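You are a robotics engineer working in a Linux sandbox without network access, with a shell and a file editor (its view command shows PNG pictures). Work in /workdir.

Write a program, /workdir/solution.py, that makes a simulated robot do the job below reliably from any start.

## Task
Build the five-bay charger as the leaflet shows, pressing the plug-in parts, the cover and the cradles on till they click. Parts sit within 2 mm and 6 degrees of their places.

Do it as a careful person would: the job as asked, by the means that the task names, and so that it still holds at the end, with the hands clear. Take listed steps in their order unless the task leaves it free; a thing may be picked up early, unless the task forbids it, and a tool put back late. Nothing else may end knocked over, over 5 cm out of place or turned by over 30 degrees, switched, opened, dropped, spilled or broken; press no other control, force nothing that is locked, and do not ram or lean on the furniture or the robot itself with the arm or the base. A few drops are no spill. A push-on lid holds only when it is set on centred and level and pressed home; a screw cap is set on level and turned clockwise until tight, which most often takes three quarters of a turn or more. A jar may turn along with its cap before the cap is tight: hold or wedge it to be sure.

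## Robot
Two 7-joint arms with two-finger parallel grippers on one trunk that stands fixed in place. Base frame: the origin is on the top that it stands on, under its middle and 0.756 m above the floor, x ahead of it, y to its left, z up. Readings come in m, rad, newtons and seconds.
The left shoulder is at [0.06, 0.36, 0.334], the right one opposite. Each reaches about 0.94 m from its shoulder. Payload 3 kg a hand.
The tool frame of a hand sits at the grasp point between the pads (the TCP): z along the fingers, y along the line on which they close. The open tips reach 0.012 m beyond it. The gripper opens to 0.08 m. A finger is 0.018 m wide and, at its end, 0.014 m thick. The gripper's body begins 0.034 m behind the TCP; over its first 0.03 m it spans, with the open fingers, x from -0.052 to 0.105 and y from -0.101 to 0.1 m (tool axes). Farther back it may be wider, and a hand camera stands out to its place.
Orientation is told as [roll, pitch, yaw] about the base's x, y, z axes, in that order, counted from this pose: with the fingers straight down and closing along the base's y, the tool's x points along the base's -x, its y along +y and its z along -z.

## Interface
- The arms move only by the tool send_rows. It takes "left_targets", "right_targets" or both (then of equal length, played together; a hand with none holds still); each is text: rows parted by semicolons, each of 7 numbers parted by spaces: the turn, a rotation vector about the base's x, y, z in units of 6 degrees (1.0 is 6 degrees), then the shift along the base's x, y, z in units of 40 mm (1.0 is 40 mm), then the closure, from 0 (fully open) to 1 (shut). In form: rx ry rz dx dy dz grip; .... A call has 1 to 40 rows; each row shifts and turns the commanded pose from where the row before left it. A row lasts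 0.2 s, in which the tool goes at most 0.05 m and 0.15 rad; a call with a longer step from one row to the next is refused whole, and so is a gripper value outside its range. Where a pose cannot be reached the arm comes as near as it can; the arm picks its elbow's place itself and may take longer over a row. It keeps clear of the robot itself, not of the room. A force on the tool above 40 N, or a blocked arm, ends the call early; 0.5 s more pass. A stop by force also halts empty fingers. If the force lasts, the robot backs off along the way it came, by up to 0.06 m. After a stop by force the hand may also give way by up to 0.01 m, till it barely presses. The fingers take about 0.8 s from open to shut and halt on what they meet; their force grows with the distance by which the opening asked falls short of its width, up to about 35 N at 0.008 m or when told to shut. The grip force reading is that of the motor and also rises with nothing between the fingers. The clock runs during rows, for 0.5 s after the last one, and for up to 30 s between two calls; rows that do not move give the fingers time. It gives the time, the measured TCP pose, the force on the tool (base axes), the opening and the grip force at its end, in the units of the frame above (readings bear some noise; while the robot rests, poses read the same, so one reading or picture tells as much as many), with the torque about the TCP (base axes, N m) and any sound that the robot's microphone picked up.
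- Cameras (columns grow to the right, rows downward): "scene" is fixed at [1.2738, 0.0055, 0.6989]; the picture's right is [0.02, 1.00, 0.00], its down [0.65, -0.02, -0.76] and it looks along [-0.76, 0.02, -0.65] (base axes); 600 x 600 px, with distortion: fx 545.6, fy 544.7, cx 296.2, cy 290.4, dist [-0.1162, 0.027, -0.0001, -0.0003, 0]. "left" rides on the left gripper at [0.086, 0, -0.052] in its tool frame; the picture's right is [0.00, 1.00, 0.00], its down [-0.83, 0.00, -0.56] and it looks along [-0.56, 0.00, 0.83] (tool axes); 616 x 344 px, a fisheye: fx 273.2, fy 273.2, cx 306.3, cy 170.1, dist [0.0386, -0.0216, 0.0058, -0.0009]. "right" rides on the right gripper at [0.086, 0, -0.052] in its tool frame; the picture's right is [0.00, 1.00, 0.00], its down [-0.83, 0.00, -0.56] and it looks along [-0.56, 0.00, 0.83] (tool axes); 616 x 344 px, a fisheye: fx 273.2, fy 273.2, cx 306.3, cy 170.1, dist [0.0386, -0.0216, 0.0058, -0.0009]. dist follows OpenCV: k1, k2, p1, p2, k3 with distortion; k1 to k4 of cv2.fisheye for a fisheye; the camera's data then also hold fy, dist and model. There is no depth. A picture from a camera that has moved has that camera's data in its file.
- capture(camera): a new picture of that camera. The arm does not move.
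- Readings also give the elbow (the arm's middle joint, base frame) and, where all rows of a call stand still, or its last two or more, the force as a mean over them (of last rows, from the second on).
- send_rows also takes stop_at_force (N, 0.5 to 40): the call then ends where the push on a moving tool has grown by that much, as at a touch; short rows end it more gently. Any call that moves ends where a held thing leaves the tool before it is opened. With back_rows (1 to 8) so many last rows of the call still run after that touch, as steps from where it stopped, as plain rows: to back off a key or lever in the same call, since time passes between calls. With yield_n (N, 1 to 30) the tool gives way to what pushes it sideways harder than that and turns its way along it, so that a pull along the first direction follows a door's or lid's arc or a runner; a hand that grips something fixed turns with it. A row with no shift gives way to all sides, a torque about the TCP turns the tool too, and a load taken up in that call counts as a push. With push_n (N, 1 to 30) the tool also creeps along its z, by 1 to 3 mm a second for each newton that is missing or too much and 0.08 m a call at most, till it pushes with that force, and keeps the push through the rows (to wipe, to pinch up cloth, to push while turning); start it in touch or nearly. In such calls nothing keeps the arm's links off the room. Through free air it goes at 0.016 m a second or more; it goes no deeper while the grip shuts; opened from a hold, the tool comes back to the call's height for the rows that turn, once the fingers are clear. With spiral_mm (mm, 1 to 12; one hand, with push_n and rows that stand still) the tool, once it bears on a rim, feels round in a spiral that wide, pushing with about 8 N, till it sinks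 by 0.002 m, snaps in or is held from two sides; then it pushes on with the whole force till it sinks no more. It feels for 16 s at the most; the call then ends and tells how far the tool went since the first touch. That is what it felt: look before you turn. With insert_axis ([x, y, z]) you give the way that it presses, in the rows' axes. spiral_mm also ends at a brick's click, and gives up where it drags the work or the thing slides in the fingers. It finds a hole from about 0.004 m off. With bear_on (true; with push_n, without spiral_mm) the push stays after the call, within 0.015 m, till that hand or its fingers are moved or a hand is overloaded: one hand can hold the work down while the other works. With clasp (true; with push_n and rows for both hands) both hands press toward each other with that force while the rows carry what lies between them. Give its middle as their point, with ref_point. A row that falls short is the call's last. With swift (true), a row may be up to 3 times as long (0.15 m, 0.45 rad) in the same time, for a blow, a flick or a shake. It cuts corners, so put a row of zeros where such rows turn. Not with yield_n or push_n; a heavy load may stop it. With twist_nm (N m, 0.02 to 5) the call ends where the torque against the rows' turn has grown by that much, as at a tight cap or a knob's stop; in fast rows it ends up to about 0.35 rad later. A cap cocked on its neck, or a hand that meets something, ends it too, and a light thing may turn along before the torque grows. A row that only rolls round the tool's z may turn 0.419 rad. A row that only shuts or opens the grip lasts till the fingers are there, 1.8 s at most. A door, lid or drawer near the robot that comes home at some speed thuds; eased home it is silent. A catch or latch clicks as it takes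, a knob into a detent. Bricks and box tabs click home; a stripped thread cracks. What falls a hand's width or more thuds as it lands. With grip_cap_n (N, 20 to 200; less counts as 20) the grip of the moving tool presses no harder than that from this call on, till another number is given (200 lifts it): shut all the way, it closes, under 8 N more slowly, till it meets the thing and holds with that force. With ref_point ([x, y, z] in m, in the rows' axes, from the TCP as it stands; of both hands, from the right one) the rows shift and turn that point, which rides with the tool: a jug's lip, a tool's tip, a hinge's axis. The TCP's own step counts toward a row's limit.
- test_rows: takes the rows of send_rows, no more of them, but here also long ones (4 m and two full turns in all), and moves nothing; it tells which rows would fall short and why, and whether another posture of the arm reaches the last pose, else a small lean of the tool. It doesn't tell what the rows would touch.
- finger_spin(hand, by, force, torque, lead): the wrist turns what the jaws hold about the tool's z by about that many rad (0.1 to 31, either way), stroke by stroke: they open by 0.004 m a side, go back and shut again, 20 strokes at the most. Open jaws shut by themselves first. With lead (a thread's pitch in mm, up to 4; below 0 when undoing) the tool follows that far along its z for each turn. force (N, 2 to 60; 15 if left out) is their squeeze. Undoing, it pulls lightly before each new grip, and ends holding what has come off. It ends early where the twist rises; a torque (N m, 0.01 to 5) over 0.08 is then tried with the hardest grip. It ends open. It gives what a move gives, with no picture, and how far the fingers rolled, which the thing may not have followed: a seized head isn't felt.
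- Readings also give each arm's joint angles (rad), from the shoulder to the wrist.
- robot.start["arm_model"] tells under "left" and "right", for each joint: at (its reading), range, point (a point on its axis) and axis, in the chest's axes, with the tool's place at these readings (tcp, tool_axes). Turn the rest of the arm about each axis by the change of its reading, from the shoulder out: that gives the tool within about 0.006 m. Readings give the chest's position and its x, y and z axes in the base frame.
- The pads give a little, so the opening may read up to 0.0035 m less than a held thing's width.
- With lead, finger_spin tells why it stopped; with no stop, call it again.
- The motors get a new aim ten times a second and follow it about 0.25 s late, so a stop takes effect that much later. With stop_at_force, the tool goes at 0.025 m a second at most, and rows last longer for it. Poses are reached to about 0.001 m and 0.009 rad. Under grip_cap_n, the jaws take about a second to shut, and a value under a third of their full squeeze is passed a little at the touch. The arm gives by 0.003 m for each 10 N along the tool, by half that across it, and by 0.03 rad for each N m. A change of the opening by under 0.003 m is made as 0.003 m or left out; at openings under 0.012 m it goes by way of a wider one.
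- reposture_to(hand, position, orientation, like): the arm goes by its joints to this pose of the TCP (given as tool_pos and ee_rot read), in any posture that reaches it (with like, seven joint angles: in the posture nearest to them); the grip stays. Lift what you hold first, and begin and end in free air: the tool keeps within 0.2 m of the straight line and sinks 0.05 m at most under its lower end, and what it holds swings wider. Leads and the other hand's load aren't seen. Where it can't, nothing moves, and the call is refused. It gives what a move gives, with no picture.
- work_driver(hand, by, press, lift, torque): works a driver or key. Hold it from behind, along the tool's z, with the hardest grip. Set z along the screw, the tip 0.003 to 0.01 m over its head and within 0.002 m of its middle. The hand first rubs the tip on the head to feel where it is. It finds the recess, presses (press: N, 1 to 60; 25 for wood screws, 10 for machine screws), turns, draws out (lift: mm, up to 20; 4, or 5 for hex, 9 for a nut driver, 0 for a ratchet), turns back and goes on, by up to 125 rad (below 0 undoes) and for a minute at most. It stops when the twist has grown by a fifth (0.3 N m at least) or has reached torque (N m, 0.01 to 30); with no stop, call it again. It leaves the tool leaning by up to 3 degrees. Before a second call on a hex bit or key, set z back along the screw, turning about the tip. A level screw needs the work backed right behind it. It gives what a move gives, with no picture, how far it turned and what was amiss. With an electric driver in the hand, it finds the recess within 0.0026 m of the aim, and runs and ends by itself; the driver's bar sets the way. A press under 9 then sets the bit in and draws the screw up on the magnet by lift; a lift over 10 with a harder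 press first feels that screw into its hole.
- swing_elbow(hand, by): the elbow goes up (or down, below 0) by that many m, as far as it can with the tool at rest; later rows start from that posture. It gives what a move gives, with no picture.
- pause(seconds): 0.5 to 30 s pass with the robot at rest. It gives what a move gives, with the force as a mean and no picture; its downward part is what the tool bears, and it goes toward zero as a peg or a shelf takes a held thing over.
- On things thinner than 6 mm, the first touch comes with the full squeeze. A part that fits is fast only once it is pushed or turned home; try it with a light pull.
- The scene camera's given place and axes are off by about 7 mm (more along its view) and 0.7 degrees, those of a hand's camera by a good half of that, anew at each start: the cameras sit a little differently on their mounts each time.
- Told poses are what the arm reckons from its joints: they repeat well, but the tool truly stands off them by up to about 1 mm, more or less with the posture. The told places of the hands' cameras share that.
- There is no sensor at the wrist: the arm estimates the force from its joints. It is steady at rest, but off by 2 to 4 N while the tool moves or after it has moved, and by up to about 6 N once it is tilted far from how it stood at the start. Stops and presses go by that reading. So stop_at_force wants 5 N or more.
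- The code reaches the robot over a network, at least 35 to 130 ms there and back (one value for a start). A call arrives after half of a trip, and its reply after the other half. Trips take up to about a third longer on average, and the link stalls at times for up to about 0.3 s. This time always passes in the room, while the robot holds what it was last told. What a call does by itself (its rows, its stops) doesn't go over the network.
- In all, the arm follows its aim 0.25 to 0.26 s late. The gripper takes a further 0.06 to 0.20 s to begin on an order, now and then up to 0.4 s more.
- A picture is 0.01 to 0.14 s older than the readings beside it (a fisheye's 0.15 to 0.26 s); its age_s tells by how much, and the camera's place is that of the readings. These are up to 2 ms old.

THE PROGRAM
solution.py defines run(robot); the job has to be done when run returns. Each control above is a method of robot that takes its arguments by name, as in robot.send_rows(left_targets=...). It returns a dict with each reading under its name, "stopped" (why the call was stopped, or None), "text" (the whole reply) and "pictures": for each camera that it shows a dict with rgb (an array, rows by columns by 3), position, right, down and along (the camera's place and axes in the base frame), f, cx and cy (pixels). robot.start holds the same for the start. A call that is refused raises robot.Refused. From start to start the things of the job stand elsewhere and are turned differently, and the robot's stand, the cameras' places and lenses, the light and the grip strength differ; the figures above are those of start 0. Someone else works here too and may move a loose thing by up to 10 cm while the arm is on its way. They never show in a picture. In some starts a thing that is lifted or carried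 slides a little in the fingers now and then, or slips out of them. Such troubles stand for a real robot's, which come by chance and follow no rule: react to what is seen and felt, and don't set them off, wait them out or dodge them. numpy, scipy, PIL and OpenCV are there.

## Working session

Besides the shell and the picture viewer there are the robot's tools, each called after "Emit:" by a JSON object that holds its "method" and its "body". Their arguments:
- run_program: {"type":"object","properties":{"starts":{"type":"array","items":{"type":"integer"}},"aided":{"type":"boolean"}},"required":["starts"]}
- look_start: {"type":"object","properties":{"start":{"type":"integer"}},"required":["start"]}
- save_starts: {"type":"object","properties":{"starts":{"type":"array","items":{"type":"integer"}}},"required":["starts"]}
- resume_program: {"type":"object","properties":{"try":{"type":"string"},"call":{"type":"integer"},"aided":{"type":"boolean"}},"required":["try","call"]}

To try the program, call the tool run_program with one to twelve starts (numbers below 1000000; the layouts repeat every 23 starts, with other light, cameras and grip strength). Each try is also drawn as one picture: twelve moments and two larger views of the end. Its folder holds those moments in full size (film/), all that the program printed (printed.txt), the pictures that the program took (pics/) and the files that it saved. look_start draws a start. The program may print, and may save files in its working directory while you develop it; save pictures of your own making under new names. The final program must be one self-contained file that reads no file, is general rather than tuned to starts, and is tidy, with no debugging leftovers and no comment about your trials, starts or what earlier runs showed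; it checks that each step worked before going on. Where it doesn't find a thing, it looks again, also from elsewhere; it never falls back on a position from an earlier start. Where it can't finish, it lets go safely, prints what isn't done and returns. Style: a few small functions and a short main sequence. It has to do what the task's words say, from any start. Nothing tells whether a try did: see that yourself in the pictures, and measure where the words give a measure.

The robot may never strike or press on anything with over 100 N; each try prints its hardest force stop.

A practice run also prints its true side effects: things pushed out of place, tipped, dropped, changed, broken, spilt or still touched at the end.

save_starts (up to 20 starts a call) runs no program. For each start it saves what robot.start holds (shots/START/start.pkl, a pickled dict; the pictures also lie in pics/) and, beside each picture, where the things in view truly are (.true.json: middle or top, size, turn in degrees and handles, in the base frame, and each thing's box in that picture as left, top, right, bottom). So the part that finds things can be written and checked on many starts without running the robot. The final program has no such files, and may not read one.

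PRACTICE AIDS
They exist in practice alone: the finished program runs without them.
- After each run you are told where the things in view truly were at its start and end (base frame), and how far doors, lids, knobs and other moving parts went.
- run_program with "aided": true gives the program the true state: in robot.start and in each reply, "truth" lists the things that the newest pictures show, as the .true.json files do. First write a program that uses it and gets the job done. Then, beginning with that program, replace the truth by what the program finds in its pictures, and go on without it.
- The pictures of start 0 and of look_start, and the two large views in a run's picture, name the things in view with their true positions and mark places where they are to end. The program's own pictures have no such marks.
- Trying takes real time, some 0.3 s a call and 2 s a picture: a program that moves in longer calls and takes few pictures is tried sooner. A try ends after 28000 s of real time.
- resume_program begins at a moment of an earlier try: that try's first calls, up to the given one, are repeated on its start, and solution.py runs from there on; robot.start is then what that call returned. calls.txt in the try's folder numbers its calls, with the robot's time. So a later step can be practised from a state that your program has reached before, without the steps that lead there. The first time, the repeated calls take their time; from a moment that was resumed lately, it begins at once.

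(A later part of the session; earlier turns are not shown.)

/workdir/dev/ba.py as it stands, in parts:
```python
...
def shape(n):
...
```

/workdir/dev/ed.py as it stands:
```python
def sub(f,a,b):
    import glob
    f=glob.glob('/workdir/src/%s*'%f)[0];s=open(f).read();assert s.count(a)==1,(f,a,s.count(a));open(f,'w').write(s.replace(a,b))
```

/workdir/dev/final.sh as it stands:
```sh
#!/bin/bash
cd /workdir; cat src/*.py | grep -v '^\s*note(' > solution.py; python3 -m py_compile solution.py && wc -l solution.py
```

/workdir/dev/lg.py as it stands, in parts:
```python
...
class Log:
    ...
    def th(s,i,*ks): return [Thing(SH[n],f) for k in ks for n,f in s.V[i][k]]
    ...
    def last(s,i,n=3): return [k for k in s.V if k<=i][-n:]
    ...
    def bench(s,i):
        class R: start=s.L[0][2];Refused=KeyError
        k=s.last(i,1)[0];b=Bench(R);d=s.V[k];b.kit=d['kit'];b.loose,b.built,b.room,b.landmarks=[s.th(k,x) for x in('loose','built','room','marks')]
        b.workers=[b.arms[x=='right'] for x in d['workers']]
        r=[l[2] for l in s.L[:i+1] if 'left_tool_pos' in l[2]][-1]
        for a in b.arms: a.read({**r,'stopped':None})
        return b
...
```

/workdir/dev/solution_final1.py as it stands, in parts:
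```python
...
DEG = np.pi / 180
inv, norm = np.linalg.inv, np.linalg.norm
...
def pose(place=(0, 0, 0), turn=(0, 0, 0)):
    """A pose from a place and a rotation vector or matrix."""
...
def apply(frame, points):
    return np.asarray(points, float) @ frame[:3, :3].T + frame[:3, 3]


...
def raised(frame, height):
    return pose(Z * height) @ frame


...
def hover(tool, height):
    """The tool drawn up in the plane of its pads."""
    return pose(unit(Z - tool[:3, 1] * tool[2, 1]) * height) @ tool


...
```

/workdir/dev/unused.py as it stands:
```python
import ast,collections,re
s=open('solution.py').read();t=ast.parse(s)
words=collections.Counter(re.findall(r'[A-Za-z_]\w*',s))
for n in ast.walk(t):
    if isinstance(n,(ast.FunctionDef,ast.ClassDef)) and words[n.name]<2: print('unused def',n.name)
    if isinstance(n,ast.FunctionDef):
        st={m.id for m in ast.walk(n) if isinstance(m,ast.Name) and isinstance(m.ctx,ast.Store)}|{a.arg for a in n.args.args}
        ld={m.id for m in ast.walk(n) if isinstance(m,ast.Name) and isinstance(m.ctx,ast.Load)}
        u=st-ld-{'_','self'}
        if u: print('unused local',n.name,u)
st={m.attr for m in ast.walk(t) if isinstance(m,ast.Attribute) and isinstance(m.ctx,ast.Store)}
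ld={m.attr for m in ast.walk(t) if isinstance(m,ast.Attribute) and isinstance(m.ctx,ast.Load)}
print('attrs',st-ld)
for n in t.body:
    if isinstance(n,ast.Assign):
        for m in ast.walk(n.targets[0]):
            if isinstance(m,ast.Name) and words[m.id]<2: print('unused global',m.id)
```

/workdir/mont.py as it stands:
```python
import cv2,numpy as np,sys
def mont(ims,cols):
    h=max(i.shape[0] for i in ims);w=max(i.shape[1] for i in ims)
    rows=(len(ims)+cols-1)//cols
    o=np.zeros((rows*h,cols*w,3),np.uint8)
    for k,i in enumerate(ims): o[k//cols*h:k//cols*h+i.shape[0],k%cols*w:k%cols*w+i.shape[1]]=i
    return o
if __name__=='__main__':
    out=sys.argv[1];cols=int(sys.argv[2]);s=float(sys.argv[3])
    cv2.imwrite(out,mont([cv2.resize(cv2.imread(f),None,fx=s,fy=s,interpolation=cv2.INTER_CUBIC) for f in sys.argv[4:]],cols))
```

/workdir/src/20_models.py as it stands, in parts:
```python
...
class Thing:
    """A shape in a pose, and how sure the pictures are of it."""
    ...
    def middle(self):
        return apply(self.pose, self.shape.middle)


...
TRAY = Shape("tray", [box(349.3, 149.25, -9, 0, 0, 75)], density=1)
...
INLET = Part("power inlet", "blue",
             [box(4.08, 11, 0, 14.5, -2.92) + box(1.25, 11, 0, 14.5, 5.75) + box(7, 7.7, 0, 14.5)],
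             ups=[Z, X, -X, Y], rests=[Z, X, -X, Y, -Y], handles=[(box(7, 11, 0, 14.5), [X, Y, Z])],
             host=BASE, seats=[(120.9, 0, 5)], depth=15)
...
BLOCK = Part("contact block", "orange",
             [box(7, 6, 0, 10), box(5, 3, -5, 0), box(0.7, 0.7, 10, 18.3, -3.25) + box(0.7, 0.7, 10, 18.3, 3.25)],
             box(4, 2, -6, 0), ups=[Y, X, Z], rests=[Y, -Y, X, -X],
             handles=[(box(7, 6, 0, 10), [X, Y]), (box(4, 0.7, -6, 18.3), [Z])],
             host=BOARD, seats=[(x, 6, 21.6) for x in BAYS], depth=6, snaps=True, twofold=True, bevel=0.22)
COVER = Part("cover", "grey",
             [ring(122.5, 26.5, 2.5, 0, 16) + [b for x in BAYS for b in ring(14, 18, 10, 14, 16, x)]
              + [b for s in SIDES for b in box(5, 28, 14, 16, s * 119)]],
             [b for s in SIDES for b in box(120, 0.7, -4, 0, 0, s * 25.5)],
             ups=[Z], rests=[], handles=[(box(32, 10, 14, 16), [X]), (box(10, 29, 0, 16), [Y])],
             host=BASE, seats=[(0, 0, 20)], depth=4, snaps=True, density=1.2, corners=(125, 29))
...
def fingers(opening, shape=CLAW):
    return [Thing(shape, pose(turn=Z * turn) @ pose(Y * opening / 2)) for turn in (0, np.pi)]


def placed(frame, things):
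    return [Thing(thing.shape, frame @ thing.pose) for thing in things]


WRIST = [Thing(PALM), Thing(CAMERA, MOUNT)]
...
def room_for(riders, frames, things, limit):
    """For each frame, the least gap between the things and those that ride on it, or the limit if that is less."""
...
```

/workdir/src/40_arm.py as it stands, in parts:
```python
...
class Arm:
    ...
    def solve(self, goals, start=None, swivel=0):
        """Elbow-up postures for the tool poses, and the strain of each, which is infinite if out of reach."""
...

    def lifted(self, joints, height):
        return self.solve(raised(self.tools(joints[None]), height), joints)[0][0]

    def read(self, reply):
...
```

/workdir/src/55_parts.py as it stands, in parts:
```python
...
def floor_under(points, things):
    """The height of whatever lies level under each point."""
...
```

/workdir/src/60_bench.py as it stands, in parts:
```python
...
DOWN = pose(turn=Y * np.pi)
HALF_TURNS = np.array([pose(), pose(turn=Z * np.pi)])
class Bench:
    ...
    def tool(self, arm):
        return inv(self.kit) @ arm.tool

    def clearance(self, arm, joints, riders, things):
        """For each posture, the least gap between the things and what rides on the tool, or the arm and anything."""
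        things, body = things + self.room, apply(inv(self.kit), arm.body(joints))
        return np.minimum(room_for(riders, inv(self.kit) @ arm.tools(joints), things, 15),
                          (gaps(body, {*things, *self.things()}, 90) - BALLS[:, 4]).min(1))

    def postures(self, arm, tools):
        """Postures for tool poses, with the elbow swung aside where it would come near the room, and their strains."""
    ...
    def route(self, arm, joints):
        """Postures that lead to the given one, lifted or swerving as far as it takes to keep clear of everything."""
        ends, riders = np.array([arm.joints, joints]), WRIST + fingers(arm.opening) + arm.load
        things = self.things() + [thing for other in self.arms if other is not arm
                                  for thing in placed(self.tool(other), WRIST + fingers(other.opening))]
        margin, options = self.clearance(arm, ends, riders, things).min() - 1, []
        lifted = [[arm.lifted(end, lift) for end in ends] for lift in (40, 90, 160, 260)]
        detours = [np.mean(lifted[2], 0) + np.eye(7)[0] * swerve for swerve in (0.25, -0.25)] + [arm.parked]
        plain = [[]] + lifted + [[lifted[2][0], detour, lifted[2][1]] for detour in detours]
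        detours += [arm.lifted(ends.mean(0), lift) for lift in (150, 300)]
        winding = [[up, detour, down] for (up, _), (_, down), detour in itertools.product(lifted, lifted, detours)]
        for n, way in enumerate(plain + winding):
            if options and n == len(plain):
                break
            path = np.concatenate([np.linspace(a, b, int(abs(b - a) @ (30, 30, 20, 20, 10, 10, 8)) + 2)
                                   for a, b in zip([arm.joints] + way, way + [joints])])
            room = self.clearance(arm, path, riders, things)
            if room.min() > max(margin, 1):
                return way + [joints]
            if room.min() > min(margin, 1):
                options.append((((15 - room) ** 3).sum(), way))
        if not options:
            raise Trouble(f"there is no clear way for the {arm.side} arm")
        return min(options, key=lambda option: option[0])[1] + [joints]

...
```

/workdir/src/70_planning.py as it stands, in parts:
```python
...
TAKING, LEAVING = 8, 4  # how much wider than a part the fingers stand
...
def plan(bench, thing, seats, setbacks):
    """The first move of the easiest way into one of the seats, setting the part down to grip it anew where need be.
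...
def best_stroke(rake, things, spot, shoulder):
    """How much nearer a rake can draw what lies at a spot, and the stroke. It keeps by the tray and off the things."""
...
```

```bash
cd /workdir && export OMP_NUM_THREADS=1 OPENBLAS_NUM_THREADS=1 && cat > /tmp/t2.py <<'E'
exec(open('/workdir/dev/lg.py').read())
G=Log('047_start4801')
for i,k in ((947,954),(1035,1043)):
  b=G.bench(i);k=G.last(k,1)[0];b.loose=G.th(k,'loose');bench=b
  thing=[t for t in b.loose if t.shape is BLOCK][0];cover=[t for t in b.loose if t.shape is COVER][0]
  print(i,[(t.shape.name,t.middle.round()) for t in b.loose])
  things, width = [other for other in bench.things(thing) if other is not cover] + bench.room, 2 * COVER.high[1]
  foot = np.r_[thing.middle[:2], floor_under(thing.middle[None], [Thing(TRAY)]) + 1]
  hand, options = WRIST + fingers(width + TAKING), []
  for arm, end, tilt, flip in itertools.product(bench.workers, HALF_TURNS, range(10, 60, 10), HALF_TURNS):
        shoulder, grasp = apply(inv(bench.kit), arm.pivots[0]), end @ pose((-108, 0, 9), -Y * tilt * DEG) @ DOWN @ flip
        heading = np.arctan2(*(foot - shoulder)[1::-1])
        dipped = pose(foot, Z * heading) @ pose(X * 20, Y * 18 * DEG) @ pose((-120, 0, 4)) @ end
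        tools = np.array([cover.pose, dipped]) @ grasp
        cost = bench.postures(arm, tools)[1]
        gain, stroke = best_stroke(placed(dipped, [Thing(COVER)] + placed(grasp, hand)), things, foot, shoulder)
        if cost[1]<np.inf: print(arm.side,end[0,0],tilt,flip[0,0],cost,room_for(hand, tools[:1], things, 2),round(gain),stroke,bench.postures(arm, pose(stroke) @ tools[1:])[1][0],[t.shape.name for t in things if room_for(hand,tools[:1],[t],2)<=1])
E
python3 /tmp/t2.py
```

```text
947 [('cradle', array([-313.,  -25.,   14.])), ('cradle', array([-177.,  -24.,   14.])), ('cradle', array([-318.,  133.,   14.])), ('cradle', array([-241.,    3.,   15.])), ('cradle', array([213., -83.,  12.])), ('contact block', array([531., 112.,  -2.])), ('cover', array([  3., 176.,  13.]))]
right 1.0 30 1.0 [ inf 1.81] [-0.03] 167 [-164.55 -196.11    0.  ] 0.0013276819204464598 ['tray']
right 1.0 30 -1.0 [ inf 1.78] [-0.03] 167 [-164.55 -196.11    0.  ] 1.1409796251814694 ['tray']
right 1.0 40 1.0 [inf  0.] [-11.35] 167 [-164.55 -196.11    0.  ] 0.00919338947069197 ['tray', 'table']
right 1.0 40 -1.0 [7.98 0.  ] [-0.07] 167 [-164.55 -196.11    0.  ] 1.832636241682802 ['tray']
right 1.0 50 1.0 [inf  0.] [-19.9] 167 [-164.55 -196.11    0.  ] 0.08446982444508708 ['tray', 'table']
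right 1.0 50 -1.0 [1.82 0.  ] [0.34] 167 [-164.55 -196.11    0.  ] 1.6032705711452213 ['tray']
right -1.0 30 1.0 [1.36 1.81] [0.57] 167 [-164.55 -196.11    0.  ] 0.001327681920446453 ['tray']
right -1.0 30 -1.0 [1.36 1.78] [0.57] 167 [-164.55 -196.11    0.  ] 1.1409796251814694 ['tray']
right -1.0 40 1.0 [inf  0.] [-10.19] 167 [-164.55 -196.11    0.  ] 0.009193389470691937 ['tray', 'table']
right -1.0 40 -1.0 [4.55 0.  ] [0.52] 167 [-164.55 -196.11    0.  ] 1.832636241682798 ['tray']
right -1.0 50 1.0 [inf  0.] [-18.77] 167 [-164.55 -196.11    0.  ] 0.0844698244450871 ['tray', 'table']
right -1.0 50 -1.0 [inf  0.] [0.91] 167 [-164.55 -196.11    0.  ] 1.603270571145229 ['tray']
left 1.0 30 1.0 [ inf 0.03] [-0.03] 128 [-157.57   27.78    0.  ] inf ['tray']
left 1.0 30 -1.0 [ inf 0.03] [-0.03] 128 [-157.57   27.78    0.  ] inf ['tray']
left 1.0 40 1.0 [inf  0.] [-11.35] 117 [-160.    0.    0.] 0.0016759001358942255 ['tray', 'table']
left 1.0 40 -1.0 [7.61 0.  ] [-0.07] 117 [-160.    0.    0.] 0.0016976782203089345 ['tray']
left 1.0 50 1.0 [inf  0.] [-19.9] 117 [-160.    0.    0.] 5.959566525817509 ['tray', 'table']
left 1.0 50 -1.0 [1.45 0.  ] [0.34] 117 [-160.    0.    0.] inf ['tray']
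left -1.0 30 1.0 [1.36 0.03] [0.57] 128 [-157.57   27.78    0.  ] inf ['tray']
left -1.0 30 -1.0 [1.36 0.03] [0.57] 128 [-157.57   27.78    0.  ] inf ['tray']
left -1.0 40 1.0 [inf  0.] [-10.19] 117 [-160.    0.    0.] 0.0016759001358942196 ['tray', 'table']
left -1.0 40 -1.0 [3.63 0.  ] [0.52] 117 [-160.    0.    0.] 0.0016976782203089189 ['tray']
left -1.0 50 1.0 [inf  0.] [-18.77] 117 [-160.    0.    0.] 5.959566525817822 ['tray', 'table']
left -1.0 50 -1.0 [7.89 0.  ] [0.91] 117 [-160.    0.    0.] inf ['tray']
1035 [('cradle', array([-313.,  -24.,   15.])), ('cradle', array([-318.,  133.,   14.])), ('cradle', array([-177.,  -23.,   14.])), ('cradle', array([213., -84.,  12.])), ('cradle', array([-241.,    4.,   14.])), ('contact block', array([531., 111.,  -3.])), ('cover', array([  3., 176.,  12.]))]
right 1.0 30 1.0 [ inf 1.65] [0.83] 167 [-164.55 -196.11    0.  ] 0.0013341434394250618 ['tray', 'leaflet']
right 1.0 30 -1.0 [ inf 1.62] [0.83] 167 [-164.55 -196.11    0.  ] 1.1436024998967869 ['tray', 'leaflet']
right 1.0 40 1.0 [inf  0.] [-10.56] 167 [-164.55 -196.11    0.  ] 0.009243702618896168 ['tray', 'table']
right 1.0 40 -1.0 [8.55 0.  ] [0.76] 167 [-164.55 -196.11    0.  ] 1.8365114332138708 ['tray']
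right 1.0 50 1.0 [inf  0.] [-19.16] 167 [-164.55 -196.11    0.  ] 0.08567134820846167 ['tray', 'table']
right 1.0 50 -1.0 [2.02 0.  ] [1.15] 167 [-164.55 -196.11    0.  ] 1.6015933694915798 []
right -1.0 30 1.0 [3.17 1.65] [-0.18] 167 [-164.55 -196.11    0.  ] 0.0013341434394250563 ['tray']
right -1.0 30 -1.0 [3.17 1.62] [-0.18] 167 [-164.55 -196.11    0.  ] 1.1436024998967835 ['tray']
right -1.0 40 1.0 [inf  0.] [-12.5] 167 [-164.55 -196.11    0.  ] 0.00924370261889613 ['tray', 'table']
right -1.0 40 -1.0 [7.73 0.  ] [-0.22] 167 [-164.55 -196.11    0.  ] 1.8365114332138663 ['tray']
right -1.0 50 1.0 [inf  0.] [-21.04] 167 [-164.55 -196.11    0.  ] 0.08567134820846212 ['tray', 'table']
right -1.0 50 -1.0 [inf  0.] [0.2] 167 [-164.55 -196.11    0.  ] 1.6015933694915756 ['tray']
left 1.0 30 1.0 [ inf 0.02] [0.83] 128 [-157.57   27.78    0.  ] inf ['tray', 'leaflet']
left 1.0 30 -1.0 [ inf 0.02] [0.83] 128 [-157.57   27.78    0.  ] inf ['tray', 'leaflet']
left 1.0 40 1.0 [inf  0.] [-10.56] 117 [-160.    0.    0.] 0.0016975452909588481 ['tray', 'table']
left 1.0 40 -1.0 [8.22 0.  ] [0.76] 117 [-160.    0.    0.] 0.001719755041378914 ['tray']
left 1.0 50 1.0 [inf  0.] [-19.16] 117 [-160.    0.    0.] 5.244647302080651 ['tray', 'table']
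left 1.0 50 -1.0 [1.69 0.  ] [1.15] 117 [-160.    0.    0.] inf []
left -1.0 30 1.0 [3.18 0.02] [-0.18] 128 [-157.57   27.78    0.  ] inf ['tray']
left -1.0 30 -1.0 [3.18 0.02] [-0.18] 128 [-157.57   27.78    0.  ] inf ['tray']
left -1.0 40 1.0 [inf  0.] [-12.5] 117 [-160.    0.    0.] 0.0016975452909588416 ['tray', 'table']
left -1.0 40 -1.0 [6.22 0.  ] [-0.22] 117 [-160.    0.    0.] 0.001719755041378902 ['tray']
left -1.0 50 1.0 [inf  0.] [-21.04] 117 [-160.    0.    0.] 5.244647302080358 ['tray', 'table']
left -1.0 50 -1.0 [inf  0.] [0.2] 117 [-160.    0.    0.] inf ['tray']
```

```bash
cd /workdir && cp -r src src_bak8 && export OMP_NUM_THREADS=1 OPENBLAS_NUM_THREADS=1 && sed -i 's/pose((-108, 0, 9), -Y/pose((-108, 0, 11), -Y/' src/70_planning.py && awk 'length>120 && !/note\(/' src/70_planning.py; cat > /tmp/t3.py <<'E'
exec(open('/workdir/dev/lg.py').read())
def cases():
    for run,i,k in (('047_start4801',165,174),('047_start4801',178,187),('047_start4801',191,187),('047_start4663',163,172)):
        G=Log(run);b=G.bench(i);b.loose=G.th(G.last(k,1)[0],'loose')
        th=[t for t in b.loose if t.shape is INLET][0]
        m=plan(b,th,INLET.seats,0);arm=m.arm;tool=th.pose@m.shove@m.grasp
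        yield b,arm,arm.solve((b.kit@hover(tool,25))[None],b.postures(arm,tool[None])[0][0])[0][0]
        # on with the load
        arm.joints=arm.solve((b.kit@raised(tool,30))[None],b.postures(arm,tool[None])[0][0])[0][0]
        home=m.goal@m.grasp;b.loose.remove(th)
        yield b,arm,arm.solve((b.kit@raised(home,30))[None],b.postures(arm,home[None])[0][0])[0][0]
for b,arm,j in cases():
    riders=WRIST+fingers(arm.opening);things=b.things();ends=np.array([arm.joints,j])
    print(ends,b.clearance(arm,ends,riders,things))
    def room(way):
        path = np.concatenate([np.linspace(a, c, int(abs(c - a) @ (30, 30, 20, 20, 10, 10, 8)) + 2) for a, c in zip([arm.joints] + way, way + [j])])
        return b.clearance(arm,path,riders,things).min()
    print(' direct',room([]))
    for sw in (-.5,-.25,.25,.5):
        for l in (0,40,90):
            way=[arm.solve(raised(arm.tools(e[None]),l),e+sw*np.array([1,0,-1,0,0,0,0]))[0][0] for e in ends]
            print(' ',sw,l,round(room(way),1),end=';')
    print()
    try: print(len(b.route(arm,j)))
    except Trouble as e: print(e)
E
python3 /tmp/t3.py
```

```text
  plan 13.38 right 14.0 [  4.5   0.  -14. ] twist 0 tilt [50, 40, 30] [-279.74  180.45    1.05] [0.   0.17 0.98]
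[[ 0.29 -0.3   0.04  1.5   0.01  1.94 -0.02]
 [-0.32  0.49  0.22  2.34  0.78  0.99  0.38]] [15.    1.95]
 direct -7.263482552622477
  -0.5 0 -44.3;  -0.5 40 -52.0;  -0.5 90 -70.1;  -0.25 0 -26.4;  -0.25 40 -36.8;  -0.25 90 -51.7;  0.25 0 2.0;  0.25 40 -1.3;  0.25 90 -15.8;  0.5 0 -11.1;  0.5 40 2.0;  0.5 90 -0.7;
there is no clear way for the right arm
[[-0.32  0.47  0.22  2.34  0.78  1.    0.39]
 [ 1.16  0.32 -0.01  2.46 -0.04  0.88 -3.18]] [-0.88 15.  ]
 direct -18.481892084790076
  -0.5 0 -25.3;  -0.5 40 -46.0;  -0.5 90 -70.5;  -0.25 0 -18.7;  -0.25 40 -35.6;  -0.25 90 -50.7;  0.25 0 -17.3;  0.25 40 -3.5;  0.25 90 -16.8;  0.5 0 -17.5;  0.5 40 -0.9;  0.5 90 -3.0;
there is no clear way for the right arm
  plan 13.26 right 14.0 [  4.5   0.  -14. ] twist 0 tilt [50, 40, 30] [-279.55  180.26    1.05] [0.   0.17 0.98]
[[ 0.29 -0.3   0.04  1.5   0.01  1.94 -0.02]
 [-0.32  0.49  0.22  2.34  0.79  0.98  0.4 ]] [15.    2.39]
 direct -5.917649248286573
  -0.5 0 -43.2;  -0.5 40 -51.2;  -0.5 90 -70.0;  -0.25 0 -25.2;  -0.25 40 -36.0;  -0.25 90 -50.2;  0.25 0 2.4;  0.25 40 -0.3;  0.25 90 -14.4;  0.5 0 -8.9;  0.5 40 2.4;  0.5 90 0.3;
there is no clear way for the right arm
[[-0.32  0.48  0.22  2.35  0.79  0.99  0.4 ]
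 [ 0.98  0.32  0.07  2.49  0.21  0.84 -2.96]] [-0.52 15.  ]
 direct -16.03173608434976
  -0.5 0 -25.3;  -0.5 40 -46.0;  -0.5 90 -68.9;  -0.25 0 -17.3;  -0.25 40 -35.5;  -0.25 90 -49.3;  0.25 0 -16.4;  0.25 40 -2.6;  0.25 90 -15.4;  0.5 0 -16.8;  0.5 40 -0.5;  0.5 90 -2.1;
there is no clear way for the right arm
  plan 13.27 right 14.0 [  4.5   0.  -14. ] twist 0 tilt [50, 40, 30] [-279.55  180.26    1.05] [0.   0.17 0.98]
[[ 0.29 -0.3   0.04  1.5   0.01  1.94 -0.02]
 [-0.32  0.49  0.22  2.34  0.78  0.99  0.4 ]] [15.    1.68]
 direct -5.303698773487035
  -0.5 0 -42.9;  -0.5 40 -51.3;  -0.5 90 -69.7;  -0.25 0 -24.8;  -0.25 40 -36.1;  -0.25 90 -48.9;  0.25 0 1.7;  0.25 40 -0.0;  0.25 90 -13.2;  0.5 0 -6.6;  0.5 40 1.7;  0.5 90 0.4;
there is no clear way for the right arm
[[-0.32  0.48  0.22  2.35  0.78  0.99  0.4 ]
 [ 0.98  0.31  0.07  2.5   0.21  0.84 -2.97]] [-1.17 15.  ]
 direct -16.173291306067046
  -0.5 0 -26.4;  -0.5 40 -46.9;  -0.5 90 -67.8;  -0.25 0 -17.2;  -0.25 40 -36.3;  -0.25 90 -47.9;  0.25 0 -16.8;  0.25 40 -2.4;  0.25 90 -14.3;  0.5 0 -16.6;  0.5 40 -1.2;  0.5 90 -2.1;
there is no clear way for the right arm
  plan 13.44 right 14.0 [  4.5   0.  -14. ] twist 0 tilt [50, 40, 30] [-279.74  180.45    1.05] [0.   0.17 0.98]
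[[ 0.34 -0.3   0.01  1.5   0.    1.94 -0.01]
 [-0.31  0.48  0.22  2.35  0.8   0.99  0.4 ]] [15.   -0.69]
 direct -4.900689915051423
  -0.5 0 -41.9;  -0.5 40 -51.6;  -0.5 90 -65.9;  -0.25 0 -24.2;  -0.25 40 -37.2;  -0.25 90 -46.0;  0.25 0 -0.7;  0.25 40 -1.4;  0.25 90 -12.6;  0.5 0 -8.9;  0.5 40 -0.7;  0.5 90 -1.2;
there is no clear way for the right arm
[[-0.31  0.46  0.22  2.35  0.8   1.    0.41]
 [ 1.19  0.29 -0.01  2.51 -0.02  0.87 -3.16]] [-3.44 15.  ]
 direct -17.940209645004217
  -0.5 0 -28.5;  -0.5 40 -49.3;  -0.5 90 -63.6;  -0.25 0 -18.2;  -0.25 40 -39.0;  -0.25 90 -45.0;  0.25 0 -16.9;  0.25 40 -3.9;  0.25 90 -13.7;  0.5 0 -16.7;  0.5 40 -3.4;  0.5 90 -3.7;
there is no clear way for the right arm
```

```bash
cd /workdir && export OMP_NUM_THREADS=1 OPENBLAS_NUM_THREADS=1 && python3 - <<'E'
exec(open('dev/ed.py').read())
sub('40','''    def lifted(self, joints, height):
        return self.solve(raised(self.tools(joints[None]), height), joints)[0][0]
''','''    def lifted(self, joints, height, swivel=0):
        """A posture like the given one, with the tool higher and the elbow swung aside."""
        start = joints + swivel * np.array([1, 0, -1, 0, 0, 0, 0])
        return self.solve(raised(self.tools(joints[None]), height), start)[0][0]
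''')
sub('60','''        for n, way in enumerate(plain + winding):''','''        winding += [[arm.lifted(end, lift, swivel) for end in ends]
                    for lift in (40, 90) for swivel in (0.5, -0.5, 0.8, -0.8)]
        for n, way in enumerate(plain + winding):''')
E
cat dev/dv.py | head -8; python3 /tmp/t3.py | grep -v -E '^ |^\['; sed -i 's/-108, 0, 9/-108, 0, 11/' /tmp/t2.py; python3 /tmp/t2.py | grep '^right' | cut -c1-100
```

```text
import glob,pickle,sys,time
sys.path.insert(0,'/workdir')
for f in sorted(glob.glob('/workdir/src/*.py')): exec(compile(open(f).read(),f,'exec'))
from mont import mont
np.set_printoptions(suppress=True,linewidth=170,precision=2)
def draw(v,things,s=3,gam=.55,others=(),crop=None):
    im=cv2.resize((255*(v.picture['rgb']/255)**gam).astype(np.uint8)[...,::-1],None,fx=s,fy=s,interpolation=cv2.INTER_CUBIC)
    for th in things:
3
3
3
3
3
3
3
3
right 1.0 30 1.0 [ inf 1.98] [1.97] 167 [-164.55 -196.11    0.  ] 0.001316588495626542 []
right 1.0 30 -1.0 [ inf 1.94] [1.97] 167 [-164.55 -196.11    0.  ] 1.1376130885185474 []
right 1.0 40 1.0 [inf  0.] [-9.35] 167 [-164.55 -196.11    0.  ] 0.009148088973597542 ['tray', 'tabl
right 1.0 40 -1.0 [7.95 0.  ] [1.93] 167 [-164.55 -196.11    0.  ] 1.8358132477974292 []
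right 1.0 50 1.0 [inf  0.] [-17.9] 167 [-164.55 -196.11    0.  ] 0.07816472685605548 ['tray', 'table
right 1.0 50 -1.0 [1.81 0.  ] [2.] 167 [-164.55 -196.11    0.  ] 1.6148064390353787 []
right -1.0 30 1.0 [0.76 1.98] [2.] 167 [-164.55 -196.11    0.  ] 0.001316588495626536 []
right -1.0 30 -1.0 [0.76 1.94] [2.] 167 [-164.55 -196.11    0.  ] 1.1376130885185443 []
right -1.0 40 1.0 [inf  0.] [-8.19] 167 [-164.55 -196.11    0.  ] 0.009148088973597517 ['tray', 'tab
right -1.0 40 -1.0 [3.47 0.  ] [2.] 167 [-164.55 -196.11    0.  ] 1.835813247797425 []
right -1.0 50 1.0 [inf  0.] [-16.77] 167 [-164.55 -196.11    0.  ] 0.07816472685605526 ['tray', 'tab
right -1.0 50 -1.0 [inf  0.] [2.] 167 [-164.55 -196.11    0.  ] 1.6148064390353842 []
right 1.0 30 1.0 [ inf 1.79] [1.79] 167 [-164.55 -196.11    0.  ] 0.0013229799682333238 []
right 1.0 30 -1.0 [ inf 1.75] [1.79] 167 [-164.55 -196.11    0.  ] 1.1402308365024478 []
right 1.0 40 1.0 [inf  0.] [-8.56] 167 [-164.55 -196.11    0.  ] 0.009198349976515426 ['tray', 'tabl
right 1.0 40 -1.0 [8.55 0.  ] [2.] 167 [-164.55 -196.11    0.  ] 1.8397815221676 []
right 1.0 50 1.0 [inf  0.] [-17.16] 167 [-164.55 -196.11    0.  ] 0.07929871324248351 ['tray', 'tabl
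right 1.0 50 -1.0 [2.02 0.  ] [2.] 167 [-164.55 -196.11    0.  ] 1.6131031261147697 []
right -1.0 30 1.0 [2.24 1.79] [1.82] 167 [-164.55 -196.11    0.  ] 0.0013229799682333177 []
right -1.0 30 -1.0 [2.24 1.75] [1.82] 167 [-164.55 -196.11    0.  ] 1.1402308365024545 []
right -1.0 40 1.0 [inf  0.] [-10.5] 167 [-164.55 -196.11    0.  ] 0.009198349976515379 ['tray', 'tab
right -1.0 40 -1.0 [6.32 0.  ] [1.78] 167 [-164.55 -196.11    0.  ] 1.8397815221675957 []
right -1.0 50 1.0 [inf  0.] [-19.04] 167 [-164.55 -196.11    0.  ] 0.07929871324248439 ['tray', 'tab
right -1.0 50 -1.0 [inf  0.] [2.] 167 [-164.55 -196.11    0.  ] 1.6131031261147675 []
```

```bash
cd /workdir && bash dev/final.sh && python3 dev/unused.py; awk 'length>120' solution.py; grep -n -E 'note\(|_HOME|o6\(|truth|pickle|open\(' solution.py; cp solution.py dev/solution_final2.py
```

```text
1603 solution.py
unused def run
attrs set()
```

Emit:
{"method": "run_program", "body": {"starts": [4824,6913,6915,6916,6919,6920,6921,6922]}}

```text
start 4824: the program ran to its end; ended at 1547 s after 858 calls; force stops 1, the hardest at 43 N; side effects: none; picture: runs/048_start4824/film.png
truly, at the start (base frame, m): power inlet middle [0.467, -0.267, 0.011], turned 29.0 degrees; ballast bar middle [0.464, -0.024, 0.008], turned -146.0 degrees; ballast bar middle [0.845, 0.108, 0.008], turned -86.0 degrees; charger circuit board middle [0.649, -0.049, 0.016], turned 14.0 degrees; contact block middle [0.826, -0.165, 0.009], turned -139.0 degrees; contact block middle [0.889, 0.02, 0.009], turned 55.0 degrees; contact block middle [1.021, 0.028, 0.0], turned -13.0 degrees; contact block middle [0.838, -0.027, 0.009], turned -166.0 degrees; contact block middle [0.807, -0.058, 0.009], turned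 -30.0 degrees; controller module middle [0.964, 0.084, 0.01], turned 130.0 degrees; charger cover middle [0.629, 0.032, 0.017], turned 14.0 degrees; charger cradle middle [0.503, -0.205, 0.018], turned 14.0 degrees; charger cradle middle [0.434, -0.195, 0.018], turned -111.0 degrees; charger cradle middle [0.371, -0.238, 0.018], turned 14.0 degrees; charger cradle middle [0.764, -0.203, 0.015], turned 142.0 degrees; charger cradle middle [0.328, -0.088, 0.018], turned -114.0 degrees
truly, at the end (base frame, m): power inlet middle [0.791, -0.111, 0.016], turned 14.0 degrees; ballast bar middle [0.722, -0.128, 0.011], turned -167.0 degrees; ballast bar middle [0.625, -0.151, 0.011], turned 13.0 degrees; charger circuit board middle [0.933, 0.078, 0.008], turned 135.0 degrees; contact block middle [0.916, -0.136, 0.009], turned -133.0 degrees; contact block middle [0.893, 0.02, 0.009], turned 54.0 degrees; contact block middle [1.023, 0.03, 0.0], turned -18.0 degrees; contact block middle [0.842, -0.026, 0.009], turned -166.0 degrees; contact block middle [0.811, -0.058, 0.009], turned -30.0 degrees; controller module middle [0.957, 0.07, 0.017], turned 131.0 degrees; charger cover middle [0.633, 0.032, 0.017], turned 14.0 degrees; charger cradle middle [0.505, -0.204, 0.018], turned 14.0 degrees; charger cradle middle [0.437, -0.193, 0.018], turned -111.0 degrees; charger cradle middle [0.373, -0.237, 0.018], turned 14.0 degrees; charger cradle middle [0.741, -0.216, 0.013], turned -169.0 degrees; charger cradle middle [0.331, -0.087, 0.018], turned -115.0 degrees
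Setback: the ballast bar no longer lies where it was.
Setback: the controller module does not go into its seat.
Setback: the controller module no longer lies where it was.
Setback: the controller module no longer lies where it was.
Setback: the controller module no longer lies where it was.
Setback: the controller module no longer lies where it was.
Setback: the controller module no longer lies where it was.
Setback: the controller module no longer lies where it was.
Setback: the controller module no longer lies where it was.
Setback: the controller module no longer lies where it was.
Stopped, as a controller module could not be built in. Not built in: 1 controller module, 5 contact block, 1 cover, 5 cradle.

start 6913: the program ran to its end; ended at 1322 s after 871 calls; force stops 0; side effects: none; picture: runs/048_start6913/film.png
truly, at the start (base frame, m): power inlet middle [0.196, 0.034, 0.013], turned -6.0 degrees; ballast bar middle [0.295, 0.026, 0.01], turned 27.0 degrees; ballast bar middle [0.667, 0.299, 0.01], turned 86.0 degrees; charger circuit board middle [0.509, 0.116, 0.018], turned 31.0 degrees; contact block middle [0.768, 0.046, 0.002], turned -114.0 degrees; contact block middle [0.689, 0.2, 0.011], turned 164.0 degrees; contact block middle [0.647, -0.01, 0.004], turned -152.0 degrees; contact block middle [0.808, 0.06, 0.002], turned 84.0 degrees; contact block middle [0.839, 0.079, 0.002], turned 144.0 degrees; controller module middle [0.736, 0.31, 0.012], turned 98.0 degrees; charger cover middle [0.474, 0.196, 0.019], turned 22.0 degrees; charger cradle middle [0.414, -0.076, 0.02], turned 31.0 degrees; charger cradle middle [0.345, -0.148, 0.02], turned -108.0 degrees; charger cradle middle [0.454, -0.13, 0.015],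 turned -58.0 degrees; charger cradle middle [0.357, -0.016, 0.02], turned -3.0 degrees; charger cradle middle [0.236, 0.079, 0.02], turned 76.0 degrees
truly, at the end (base frame, m): power inlet middle [0.66, 0.097, 0.018], turned 31.0 degrees; contact block middle [0.593, 0.064, 0.034], turned -149.0 degrees; contact block middle [0.474, -0.007, 0.034], turned -149.0 degrees; contact block middle [0.632, 0.088, 0.034], turned 31.0 degrees; contact block middle [0.553, 0.041, 0.034], turned 31.0 degrees; contact block middle [0.514, 0.017, 0.034], turned 31.0 degrees; charger cover middle [0.556, 0.035, 0.031], turned 31.0 degrees; charger cradle middle [0.556, 0.035, 0.051], turned 30.0 degrees; charger cradle middle [0.596, 0.059, 0.051], turned 31.0 degrees; charger cradle middle [0.635, 0.083, 0.051], turned 31.0 degrees; charger cradle middle [0.477, -0.012, 0.051], turned 31.0 degrees; charger cradle middle [0.517, 0.012, 0.051], turned 31.0 degrees
Setback: the contact block slipped out of the fingers.
The charger is built.

start 6915: the program ran to its end; ended at 1332 s after 889 calls; force stops 0; side effects: none; picture: runs/048_start6915/film.png
truly, at the start (base frame, m): power inlet middle [0.276, 0.122, 0.013], turned 125.0 degrees; ballast bar middle [0.375, 0.097, 0.011], turned 174.0 degrees; ballast bar middle [0.735, 0.325, 0.011], turned 36.0 degrees; charger circuit board middle [0.558, 0.174, 0.018], turned 32.0 degrees; contact block middle [0.738, 0.209, 0.012], turned 163.0 degrees; contact block middle [0.834, 0.116, 0.003], turned 19.0 degrees; contact block middle [0.915, 0.184, 0.004], turned -145.0 degrees; contact block middle [0.798, 0.155, 0.012], turned -7.0 degrees; contact block middle [0.836, 0.194, 0.012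], turned -54.0 degrees; controller module middle [0.766, 0.414, 0.013], turned -155.0 degrees; charger cover middle [0.542, 0.257, 0.02], turned -145.0 degrees; charger cradle middle [0.495, -0.057, 0.02], turned -145.0 degrees; charger cradle middle [0.439, -0.086, 0.02], turned 118.0 degrees; charger cradle middle [0.349, -0.158, 0.016], turned 162.0 degrees; charger cradle middle [0.244, 0.04, 0.02], turned 123.0 degrees; charger cradle middle [0.674, 0.064, 0.02], turned 122.0 degrees
truly, at the end (base frame, m): power inlet middle [0.711, 0.16, 0.018], turned 32.0 degrees; contact block middle [0.529, 0.051, 0.034], turned -147.0 degrees; contact block middle [0.568, 0.075, 0.034], turned 33.0 degrees; contact block middle [0.606, 0.1, 0.034], turned -148.0 degrees; charger cover middle [0.609, 0.095, 0.032], turned 32.0 degrees; charger cradle middle [0.648, 0.12, 0.052], turned 33.0 degrees; charger cradle middle [0.57, 0.07, 0.052], turned 33.0 degrees; charger cradle middle [0.609, 0.095, 0.052], turned 32.0 degrees; charger cradle middle [0.531, 0.046, 0.052], turned 33.0 degrees; charger cradle middle [0.687, 0.144, 0.052], turned 33.0 degrees
The charger is built.

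start 6916: the program ran to its end; ended at 3767 s after 2146 calls; force stops 0; side effects: none; picture: runs/048_start6916/film.png
truly, at the start (base frame, m): power inlet middle [0.463, -0.057, 0.013], turned -42.0 degrees; ballast bar middle [0.342, 0.117, 0.011], turned -3.0 degrees; ballast bar middle [0.599, 0.468, 0.011], turned -112.0 degrees; charger circuit board middle [0.518, 0.205, 0.018], turned 48.0 degrees; contact block middle [0.621, 0.321, 0.012], turned -132.0 degrees; contact block middle [0.781, 0.223, 0.004], turned -128.0 degrees; contact block middle [0.63, 0.284, 0.012], turned 50.0 degrees; contact block middle [0.79, 0.325, 0.012], turned -41.0 degrees; contact block middle [0.721, 0.214, 0.012], turned 19.0 degrees; controller module middle [0.726, 0.434, 0.013], turned 26.0 degrees; charger cover middle [0.456, 0.262, 0.02], turned 48.0 degrees; charger cradle middle [0.575, -0.001, 0.017], turned 83.0 degrees; charger cradle middle [0.258, -0.05, 0.017], turned 0.0 degrees; charger cradle middle [0.438, -0.144, 0.019], turned -172.0 degrees; charger cradle middle [0.392, 0.024, 0.02], turned -103.0 degrees; charger cradle middle [0.269, 0.058, 0.02], turned -165.0 degrees
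truly, at the end (base frame, m): power inlet middle [0.669, 0.232, 0.018], turned 48.0 degrees; contact block middle [0.584, 0.147, 0.035], turned 48.0 degrees; contact block middle [0.553, 0.113, 0.035], turned -132.0 degrees; contact block middle [0.522, 0.078, 0.035], turned 48.0 degrees; charger cover middle [0.588, 0.143, 0.032], turned 48.0 degrees; charger cradle middle [0.526, 0.074, 0.052], turned 48.0 degrees; charger cradle middle [0.588, 0.143, 0.052], turned 48.0 degrees; charger cradle middle [0.65, 0.211, 0.052], turned 48.0 degrees; charger cradle middle [0.557, 0.108, 0.052], turned 48.0 degrees; charger cradle middle [0.619, 0.177, 0.052], turned 48.0 degrees
Setback: no loose contact block is to be seen.
Setback: no loose contact block is to be seen.
Setback: no loose contact block is to be seen.
Setback: no loose contact block is to be seen.
Setback: no loose contact block is to be seen.
Setback: no loose contact block is to be seen.
Setback: the cover does not go into its seat.
Setback: the cover slipped out of the fingers.
Setback: no loose cradle is to be seen.
Setback: no loose cradle is to be seen.
The charger is built.

start 6919: the program ran to its end; ended at 1178 s after 771 calls; force stops 0; side effects: none; picture: runs/048_start6919/film.png
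truly, at the start (base frame, m): power inlet middle [0.36, -0.021, 0.009], turned -120.0 degrees; ballast bar middle [0.39, 0.08, 0.006], turned -127.0 degrees; ballast bar middle [0.606, 0.387, 0.006], turned -59.0 degrees; charger circuit board middle [0.54, 0.215, 0.014], turned 53.0 degrees; contact block middle [0.699, 0.289, 0.007], turned 90.0 degrees; contact block middle [0.68, 0.365, 0.007], turned -144.0 degrees; contact block middle [0.844, 0.352, 0.007], turned 126.0 degrees; contact block middle [0.805, 0.31, 0.007], turned 41.0 degrees; contact block middle [0.688, 0.401, 0.007], turned 147.0 degrees; controller module middle [0.784, 0.44, 0.008], turned 164.0 degrees; charger cover middle [0.473, 0.265, 0.015], turned 53.0 degrees; charger cradle middle [0.583, -0.027, 0.011], turned -35.0 degrees; charger cradle middle [0.485, -0.019, 0.016], turned 76.0 degrees; charger cradle middle [0.43, 0.028, 0.016], turned 57.0 degrees; charger cradle middle [0.397, -0.06, 0.016], turned 54.0 degrees; charger cradle middle [0.287, 0.079, 0.016], turned 111.0 degrees
truly, at the end (base frame, m): power inlet middle [0.689, 0.255, 0.014], turned 53.0 degrees; contact block middle [0.556, 0.089, 0.03], turned -127.0 degrees; contact block middle [0.639, 0.199, 0.03], turned -127.0 degrees; contact block middle [0.584, 0.125, 0.03], turned 53.0 degrees; contact block middle [0.667, 0.236, 0.03], turned -127.0 degrees; contact block middle [0.611, 0.162, 0.03], turned 53.0 degrees; charger cover middle [0.615, 0.159, 0.027], turned 53.0 degrees; charger cradle middle [0.671, 0.232, 0.047], turned 53.0 degrees; charger cradle middle [0.56, 0.085, 0.047], turned 53.0 degrees; charger cradle middle [0.615, 0.159, 0.047], turned 53.0 degrees; charger cradle middle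 [0.643, 0.195, 0.047], turned 53.0 degrees; charger cradle middle [0.588, 0.122, 0.047], turned 53.0 degrees
The charger is built.

start 6920: the program ran to its end; ended at 1177 s after 770 calls; force stops 0; side effects: none; picture: runs/048_start6920/film.png
truly, at the start (base frame, m): power inlet middle [0.383, -0.052, 0.007], turned 51.0 degrees; ballast bar middle [0.355, 0.06, 0.004], turned -76.0 degrees; ballast bar middle [0.634, 0.425, 0.004], turned 84.0 degrees; charger circuit board middle [0.567, 0.197, 0.012], turned 46.0 degrees; contact block middle [0.881, 0.267, -0.003], turned -129.0 degrees; contact block middle [0.768, 0.283, 0.005], turned -56.0 degrees; contact block middle [0.666, 0.471, 0.005], turned -100.0 degrees; contact block middle [0.737, 0.369, 0.005], turned 73.0 degrees; contact block middle [0.796, 0.328, 0.005], turned 0.0 degrees; controller module middle [0.76, 0.185, 0.006], turned -104.0 degrees; charger cover middle [0.506, 0.255, 0.013], turned 46.0 degrees; charger cradle middle [0.527, -0.013, 0.014], turned 46.0 degrees; charger cradle middle [0.433, -0.033, 0.014], turned -37.0 degrees; charger cradle middle [0.438, -0.145, 0.014], turned -102.0 degrees; charger cradle middle [0.457, 0.066, 0.014], turned 174.0 degrees; charger cradle middle [0.314, -0.063, 0.01], turned 2.0 degrees
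truly, at the end (base frame, m): contact block middle [0.631, 0.137, 0.028], turned 46.0 degrees; contact block middle [0.567, 0.071, 0.028], turned -135.0 degrees; contact block middle [0.599, 0.104, 0.028], turned 46.0 degrees; charger cover middle [0.636, 0.133, 0.025], turned 46.0 degrees; charger cradle middle [0.572, 0.067, 0.045], turned 46.0 degrees; charger cradle middle [0.636, 0.133, 0.045], turned 46.0 degrees; charger cradle middle [0.667, 0.167, 0.045], turned 46.0 degrees; charger cradle middle [0.699, 0.2, 0.045], turned 46.0 degrees; charger cradle middle [0.604, 0.1, 0.045], turned 47.0 degrees
The charger is built.

start 6921: the program ran to its end; ended at 1255 s after 832 calls; force stops 0; side effects: none; picture: runs/048_start6921/film.png
truly, at the start (base frame, m): power inlet middle [0.47, -0.104, 0.006], turned 162.0 degrees; ballast bar middle [0.383, 0.127, 0.004], turned 143.0 degrees; ballast bar middle [0.669, 0.419, 0.004], turned -126.0 degrees; charger circuit board middle [0.565, 0.208, 0.011], turned 50.0 degrees; contact block middle [0.833, 0.29, 0.005], turned -115.0 degrees; contact block middle [0.721, 0.38, 0.005], turned 114.0 degrees; contact block middle [0.849, 0.442, -0.003], turned -46.0 degrees; contact block middle [0.852, 0.23, -0.004], turned 155.0 degrees; contact block middle [0.885, 0.284, -0.004], turned 124.0 degrees; controller module middle [0.756, 0.48, 0.006], turned -109.0 degrees; charger cover middle [0.501, 0.262, 0.013], turned 50.0 degrees; charger cradle middle [0.543, -0.013, 0.014], turned 138.0 degrees; charger cradle middle [0.419, -0.053, 0.014], turned -91.0 degrees; charger cradle middle [0.344, -0.018, 0.014], turned 145.0 degrees; charger cradle middle [0.444, 0.051, 0.014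], turned 80.0 degrees; charger cradle middle [0.319, 0.081, 0.014], turned 10.0 degrees
truly, at the end (base frame, m): power inlet middle [0.715, 0.238, 0.011], turned 49.0 degrees; contact block middle [0.661, 0.185, 0.028], turned -131.0 degrees; contact block middle [0.691, 0.22, 0.028], turned 49.0 degrees; contact block middle [0.602, 0.116, 0.028], turned 49.0 degrees; contact block middle [0.572, 0.081, 0.028], turned -130.0 degrees; contact block middle [0.632, 0.15, 0.028], turned 49.0 degrees; charger cover middle [0.636, 0.147, 0.025], turned 49.0 degrees; charger cradle middle [0.577, 0.077, 0.045], turned 49.0 degrees; charger cradle middle [0.696, 0.217, 0.045], turned 49.0 degrees; charger cradle middle [0.607, 0.112, 0.045], turned 49.0 degrees; charger cradle middle [0.636, 0.147, 0.045], turned 49.0 degrees; charger cradle middle [0.666, 0.182, 0.045], turned 50.0 degrees
Setback: the contact block no longer lies where it was.
The charger is built.

start 6922: the program ran to its end; ended at 1203 s after 705 calls; force stops 0; side effects: none; picture: runs/048_start6922/film.png
truly, at the start (base frame, m): power inlet middle [0.283, 0.088, 0.012], turned -67.0 degrees; ballast bar middle [0.259, 0.125, 0.01], turned 45.0 degrees; ballast bar middle [0.667, 0.422, 0.01], turned 146.0 degrees; charger circuit board middle [0.53, 0.208, 0.017], turned 45.0 degrees; contact block middle [0.757, 0.272, 0.011], turned 126.0 degrees; contact block middle [0.794, 0.322, 0.011], turned 129.0 degrees; contact block middle [0.792, 0.366, 0.011], turned 134.0 degrees; contact block middle [0.847, 0.271, 0.003], turned -134.0 degrees; contact block middle [0.674, 0.317, 0.011], turned 143.0 degrees; controller module middle [0.719, 0.465,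 0.012], turned -59.0 degrees; charger cover middle [0.471, 0.268, 0.018], turned 45.0 degrees; charger cradle middle [0.483, -0.001, 0.019], turned 45.0 degrees; charger cradle middle [0.316, -0.063, 0.019], turned -26.0 degrees; charger cradle middle [0.416, -0.139, 0.019], turned 28.0 degrees; charger cradle middle [0.418, 0.1, 0.019], turned -30.0 degrees; charger cradle middle [0.364, 0.022, 0.019], turned -146.0 degrees
truly, at the end (base frame, m): power inlet middle [0.682, 0.228, 0.017], turned 45.0 degrees; charger circuit board middle [0.595, 0.144, 0.022], turned 45.0 degrees; contact block middle [0.657, 0.213, 0.033], turned 45.0 degrees; contact block middle [0.624, 0.18, 0.033], turned -135.0 degrees; contact block middle [0.591, 0.148, 0.033], turned 45.0 degrees; contact block middle [0.488, -0.007, 0.018], turned -112.0 degrees; contact block middle [0.526, 0.083, 0.033], turned -135.0 degrees; controller module middle [0.587, 0.12, 0.028], turned -135.0 degrees; charger cover middle [0.471, 0.268, 0.018], turned 45.0 degrees; charger cradle middle [0.483, -0.001, 0.019], turned 48.0 degrees; charger cradle middle [0.316, -0.063, 0.019], turned -26.0 degrees; charger cradle middle [0.416, -0.139, 0.019], turned 28.0 degrees; charger cradle middle [0.418, 0.1, 0.019], turned -30.0 degrees; charger cradle middle [0.364, 0.022, 0.019], turned -146.0 degrees
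Setback: the contact block slipped out of the fingers.
Setback: there is no way to grip the contact block.
Setback: there is no way to grip the contact block.
Setback: there is no way to grip the contact block.
Setback: there is no way to grip the contact block.
Setback: there is no way to grip the contact block.
Setback: there is no way to grip the contact block.
Setback: there is no way to grip the contact block.
Setback: there is no way to grip the contact block.
Setback: there is no way to grip the contact block.
Setback: there is no way to grip the contact block.
Stopped, as a contact block could not be built in. Not built in: 1 contact block, 1 cover, 5 cradle.
```

View /workdir/runs/048_start6916/film.png

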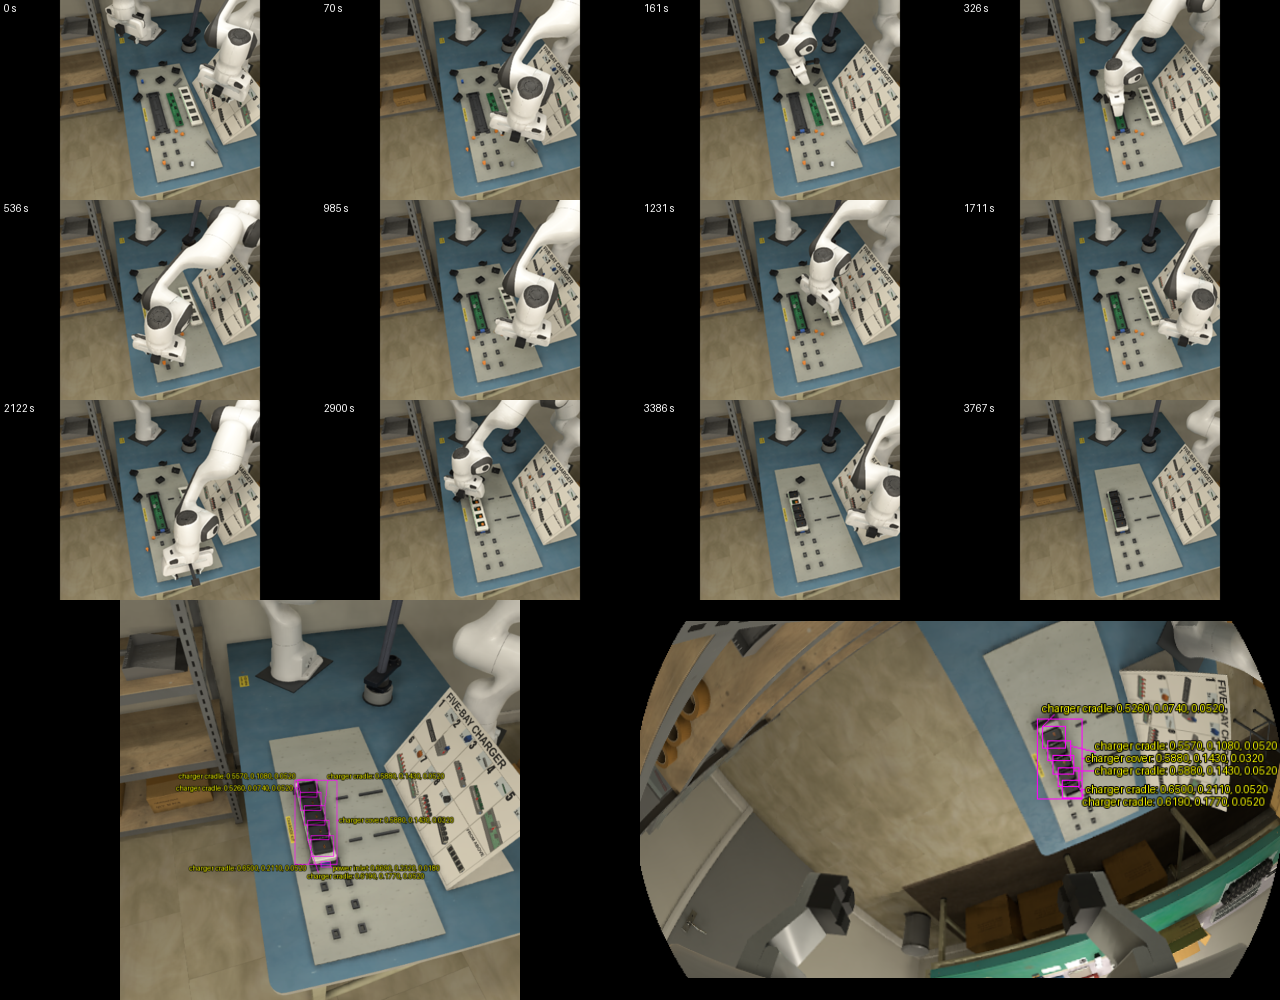

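```bash
cd /workdir; ls runs/048_start4824/pics | wc -l; ls runs/048_start4824/pics | head -4; cut -c1-220 runs/048_start4824/calls.txt | sed -n '1,3p'; grep -n -E 'spiral|stopped' runs/048_start4824/calls.txt | cut -c1-260; echo; grep -n -E 'spiral|stopped' runs/048_start6916/calls.txt | cut -c1-260; echo;  grep -n -E 'spiral|stopped' runs/048_start6922/calls.txt | cut -c1-260
```

```text
512
000_left.json
000_left.png
000_right.json
000_right.png
1 1.2 s send_rows
2 3.6 s reposture_to
3 5.0 s send_rows
```

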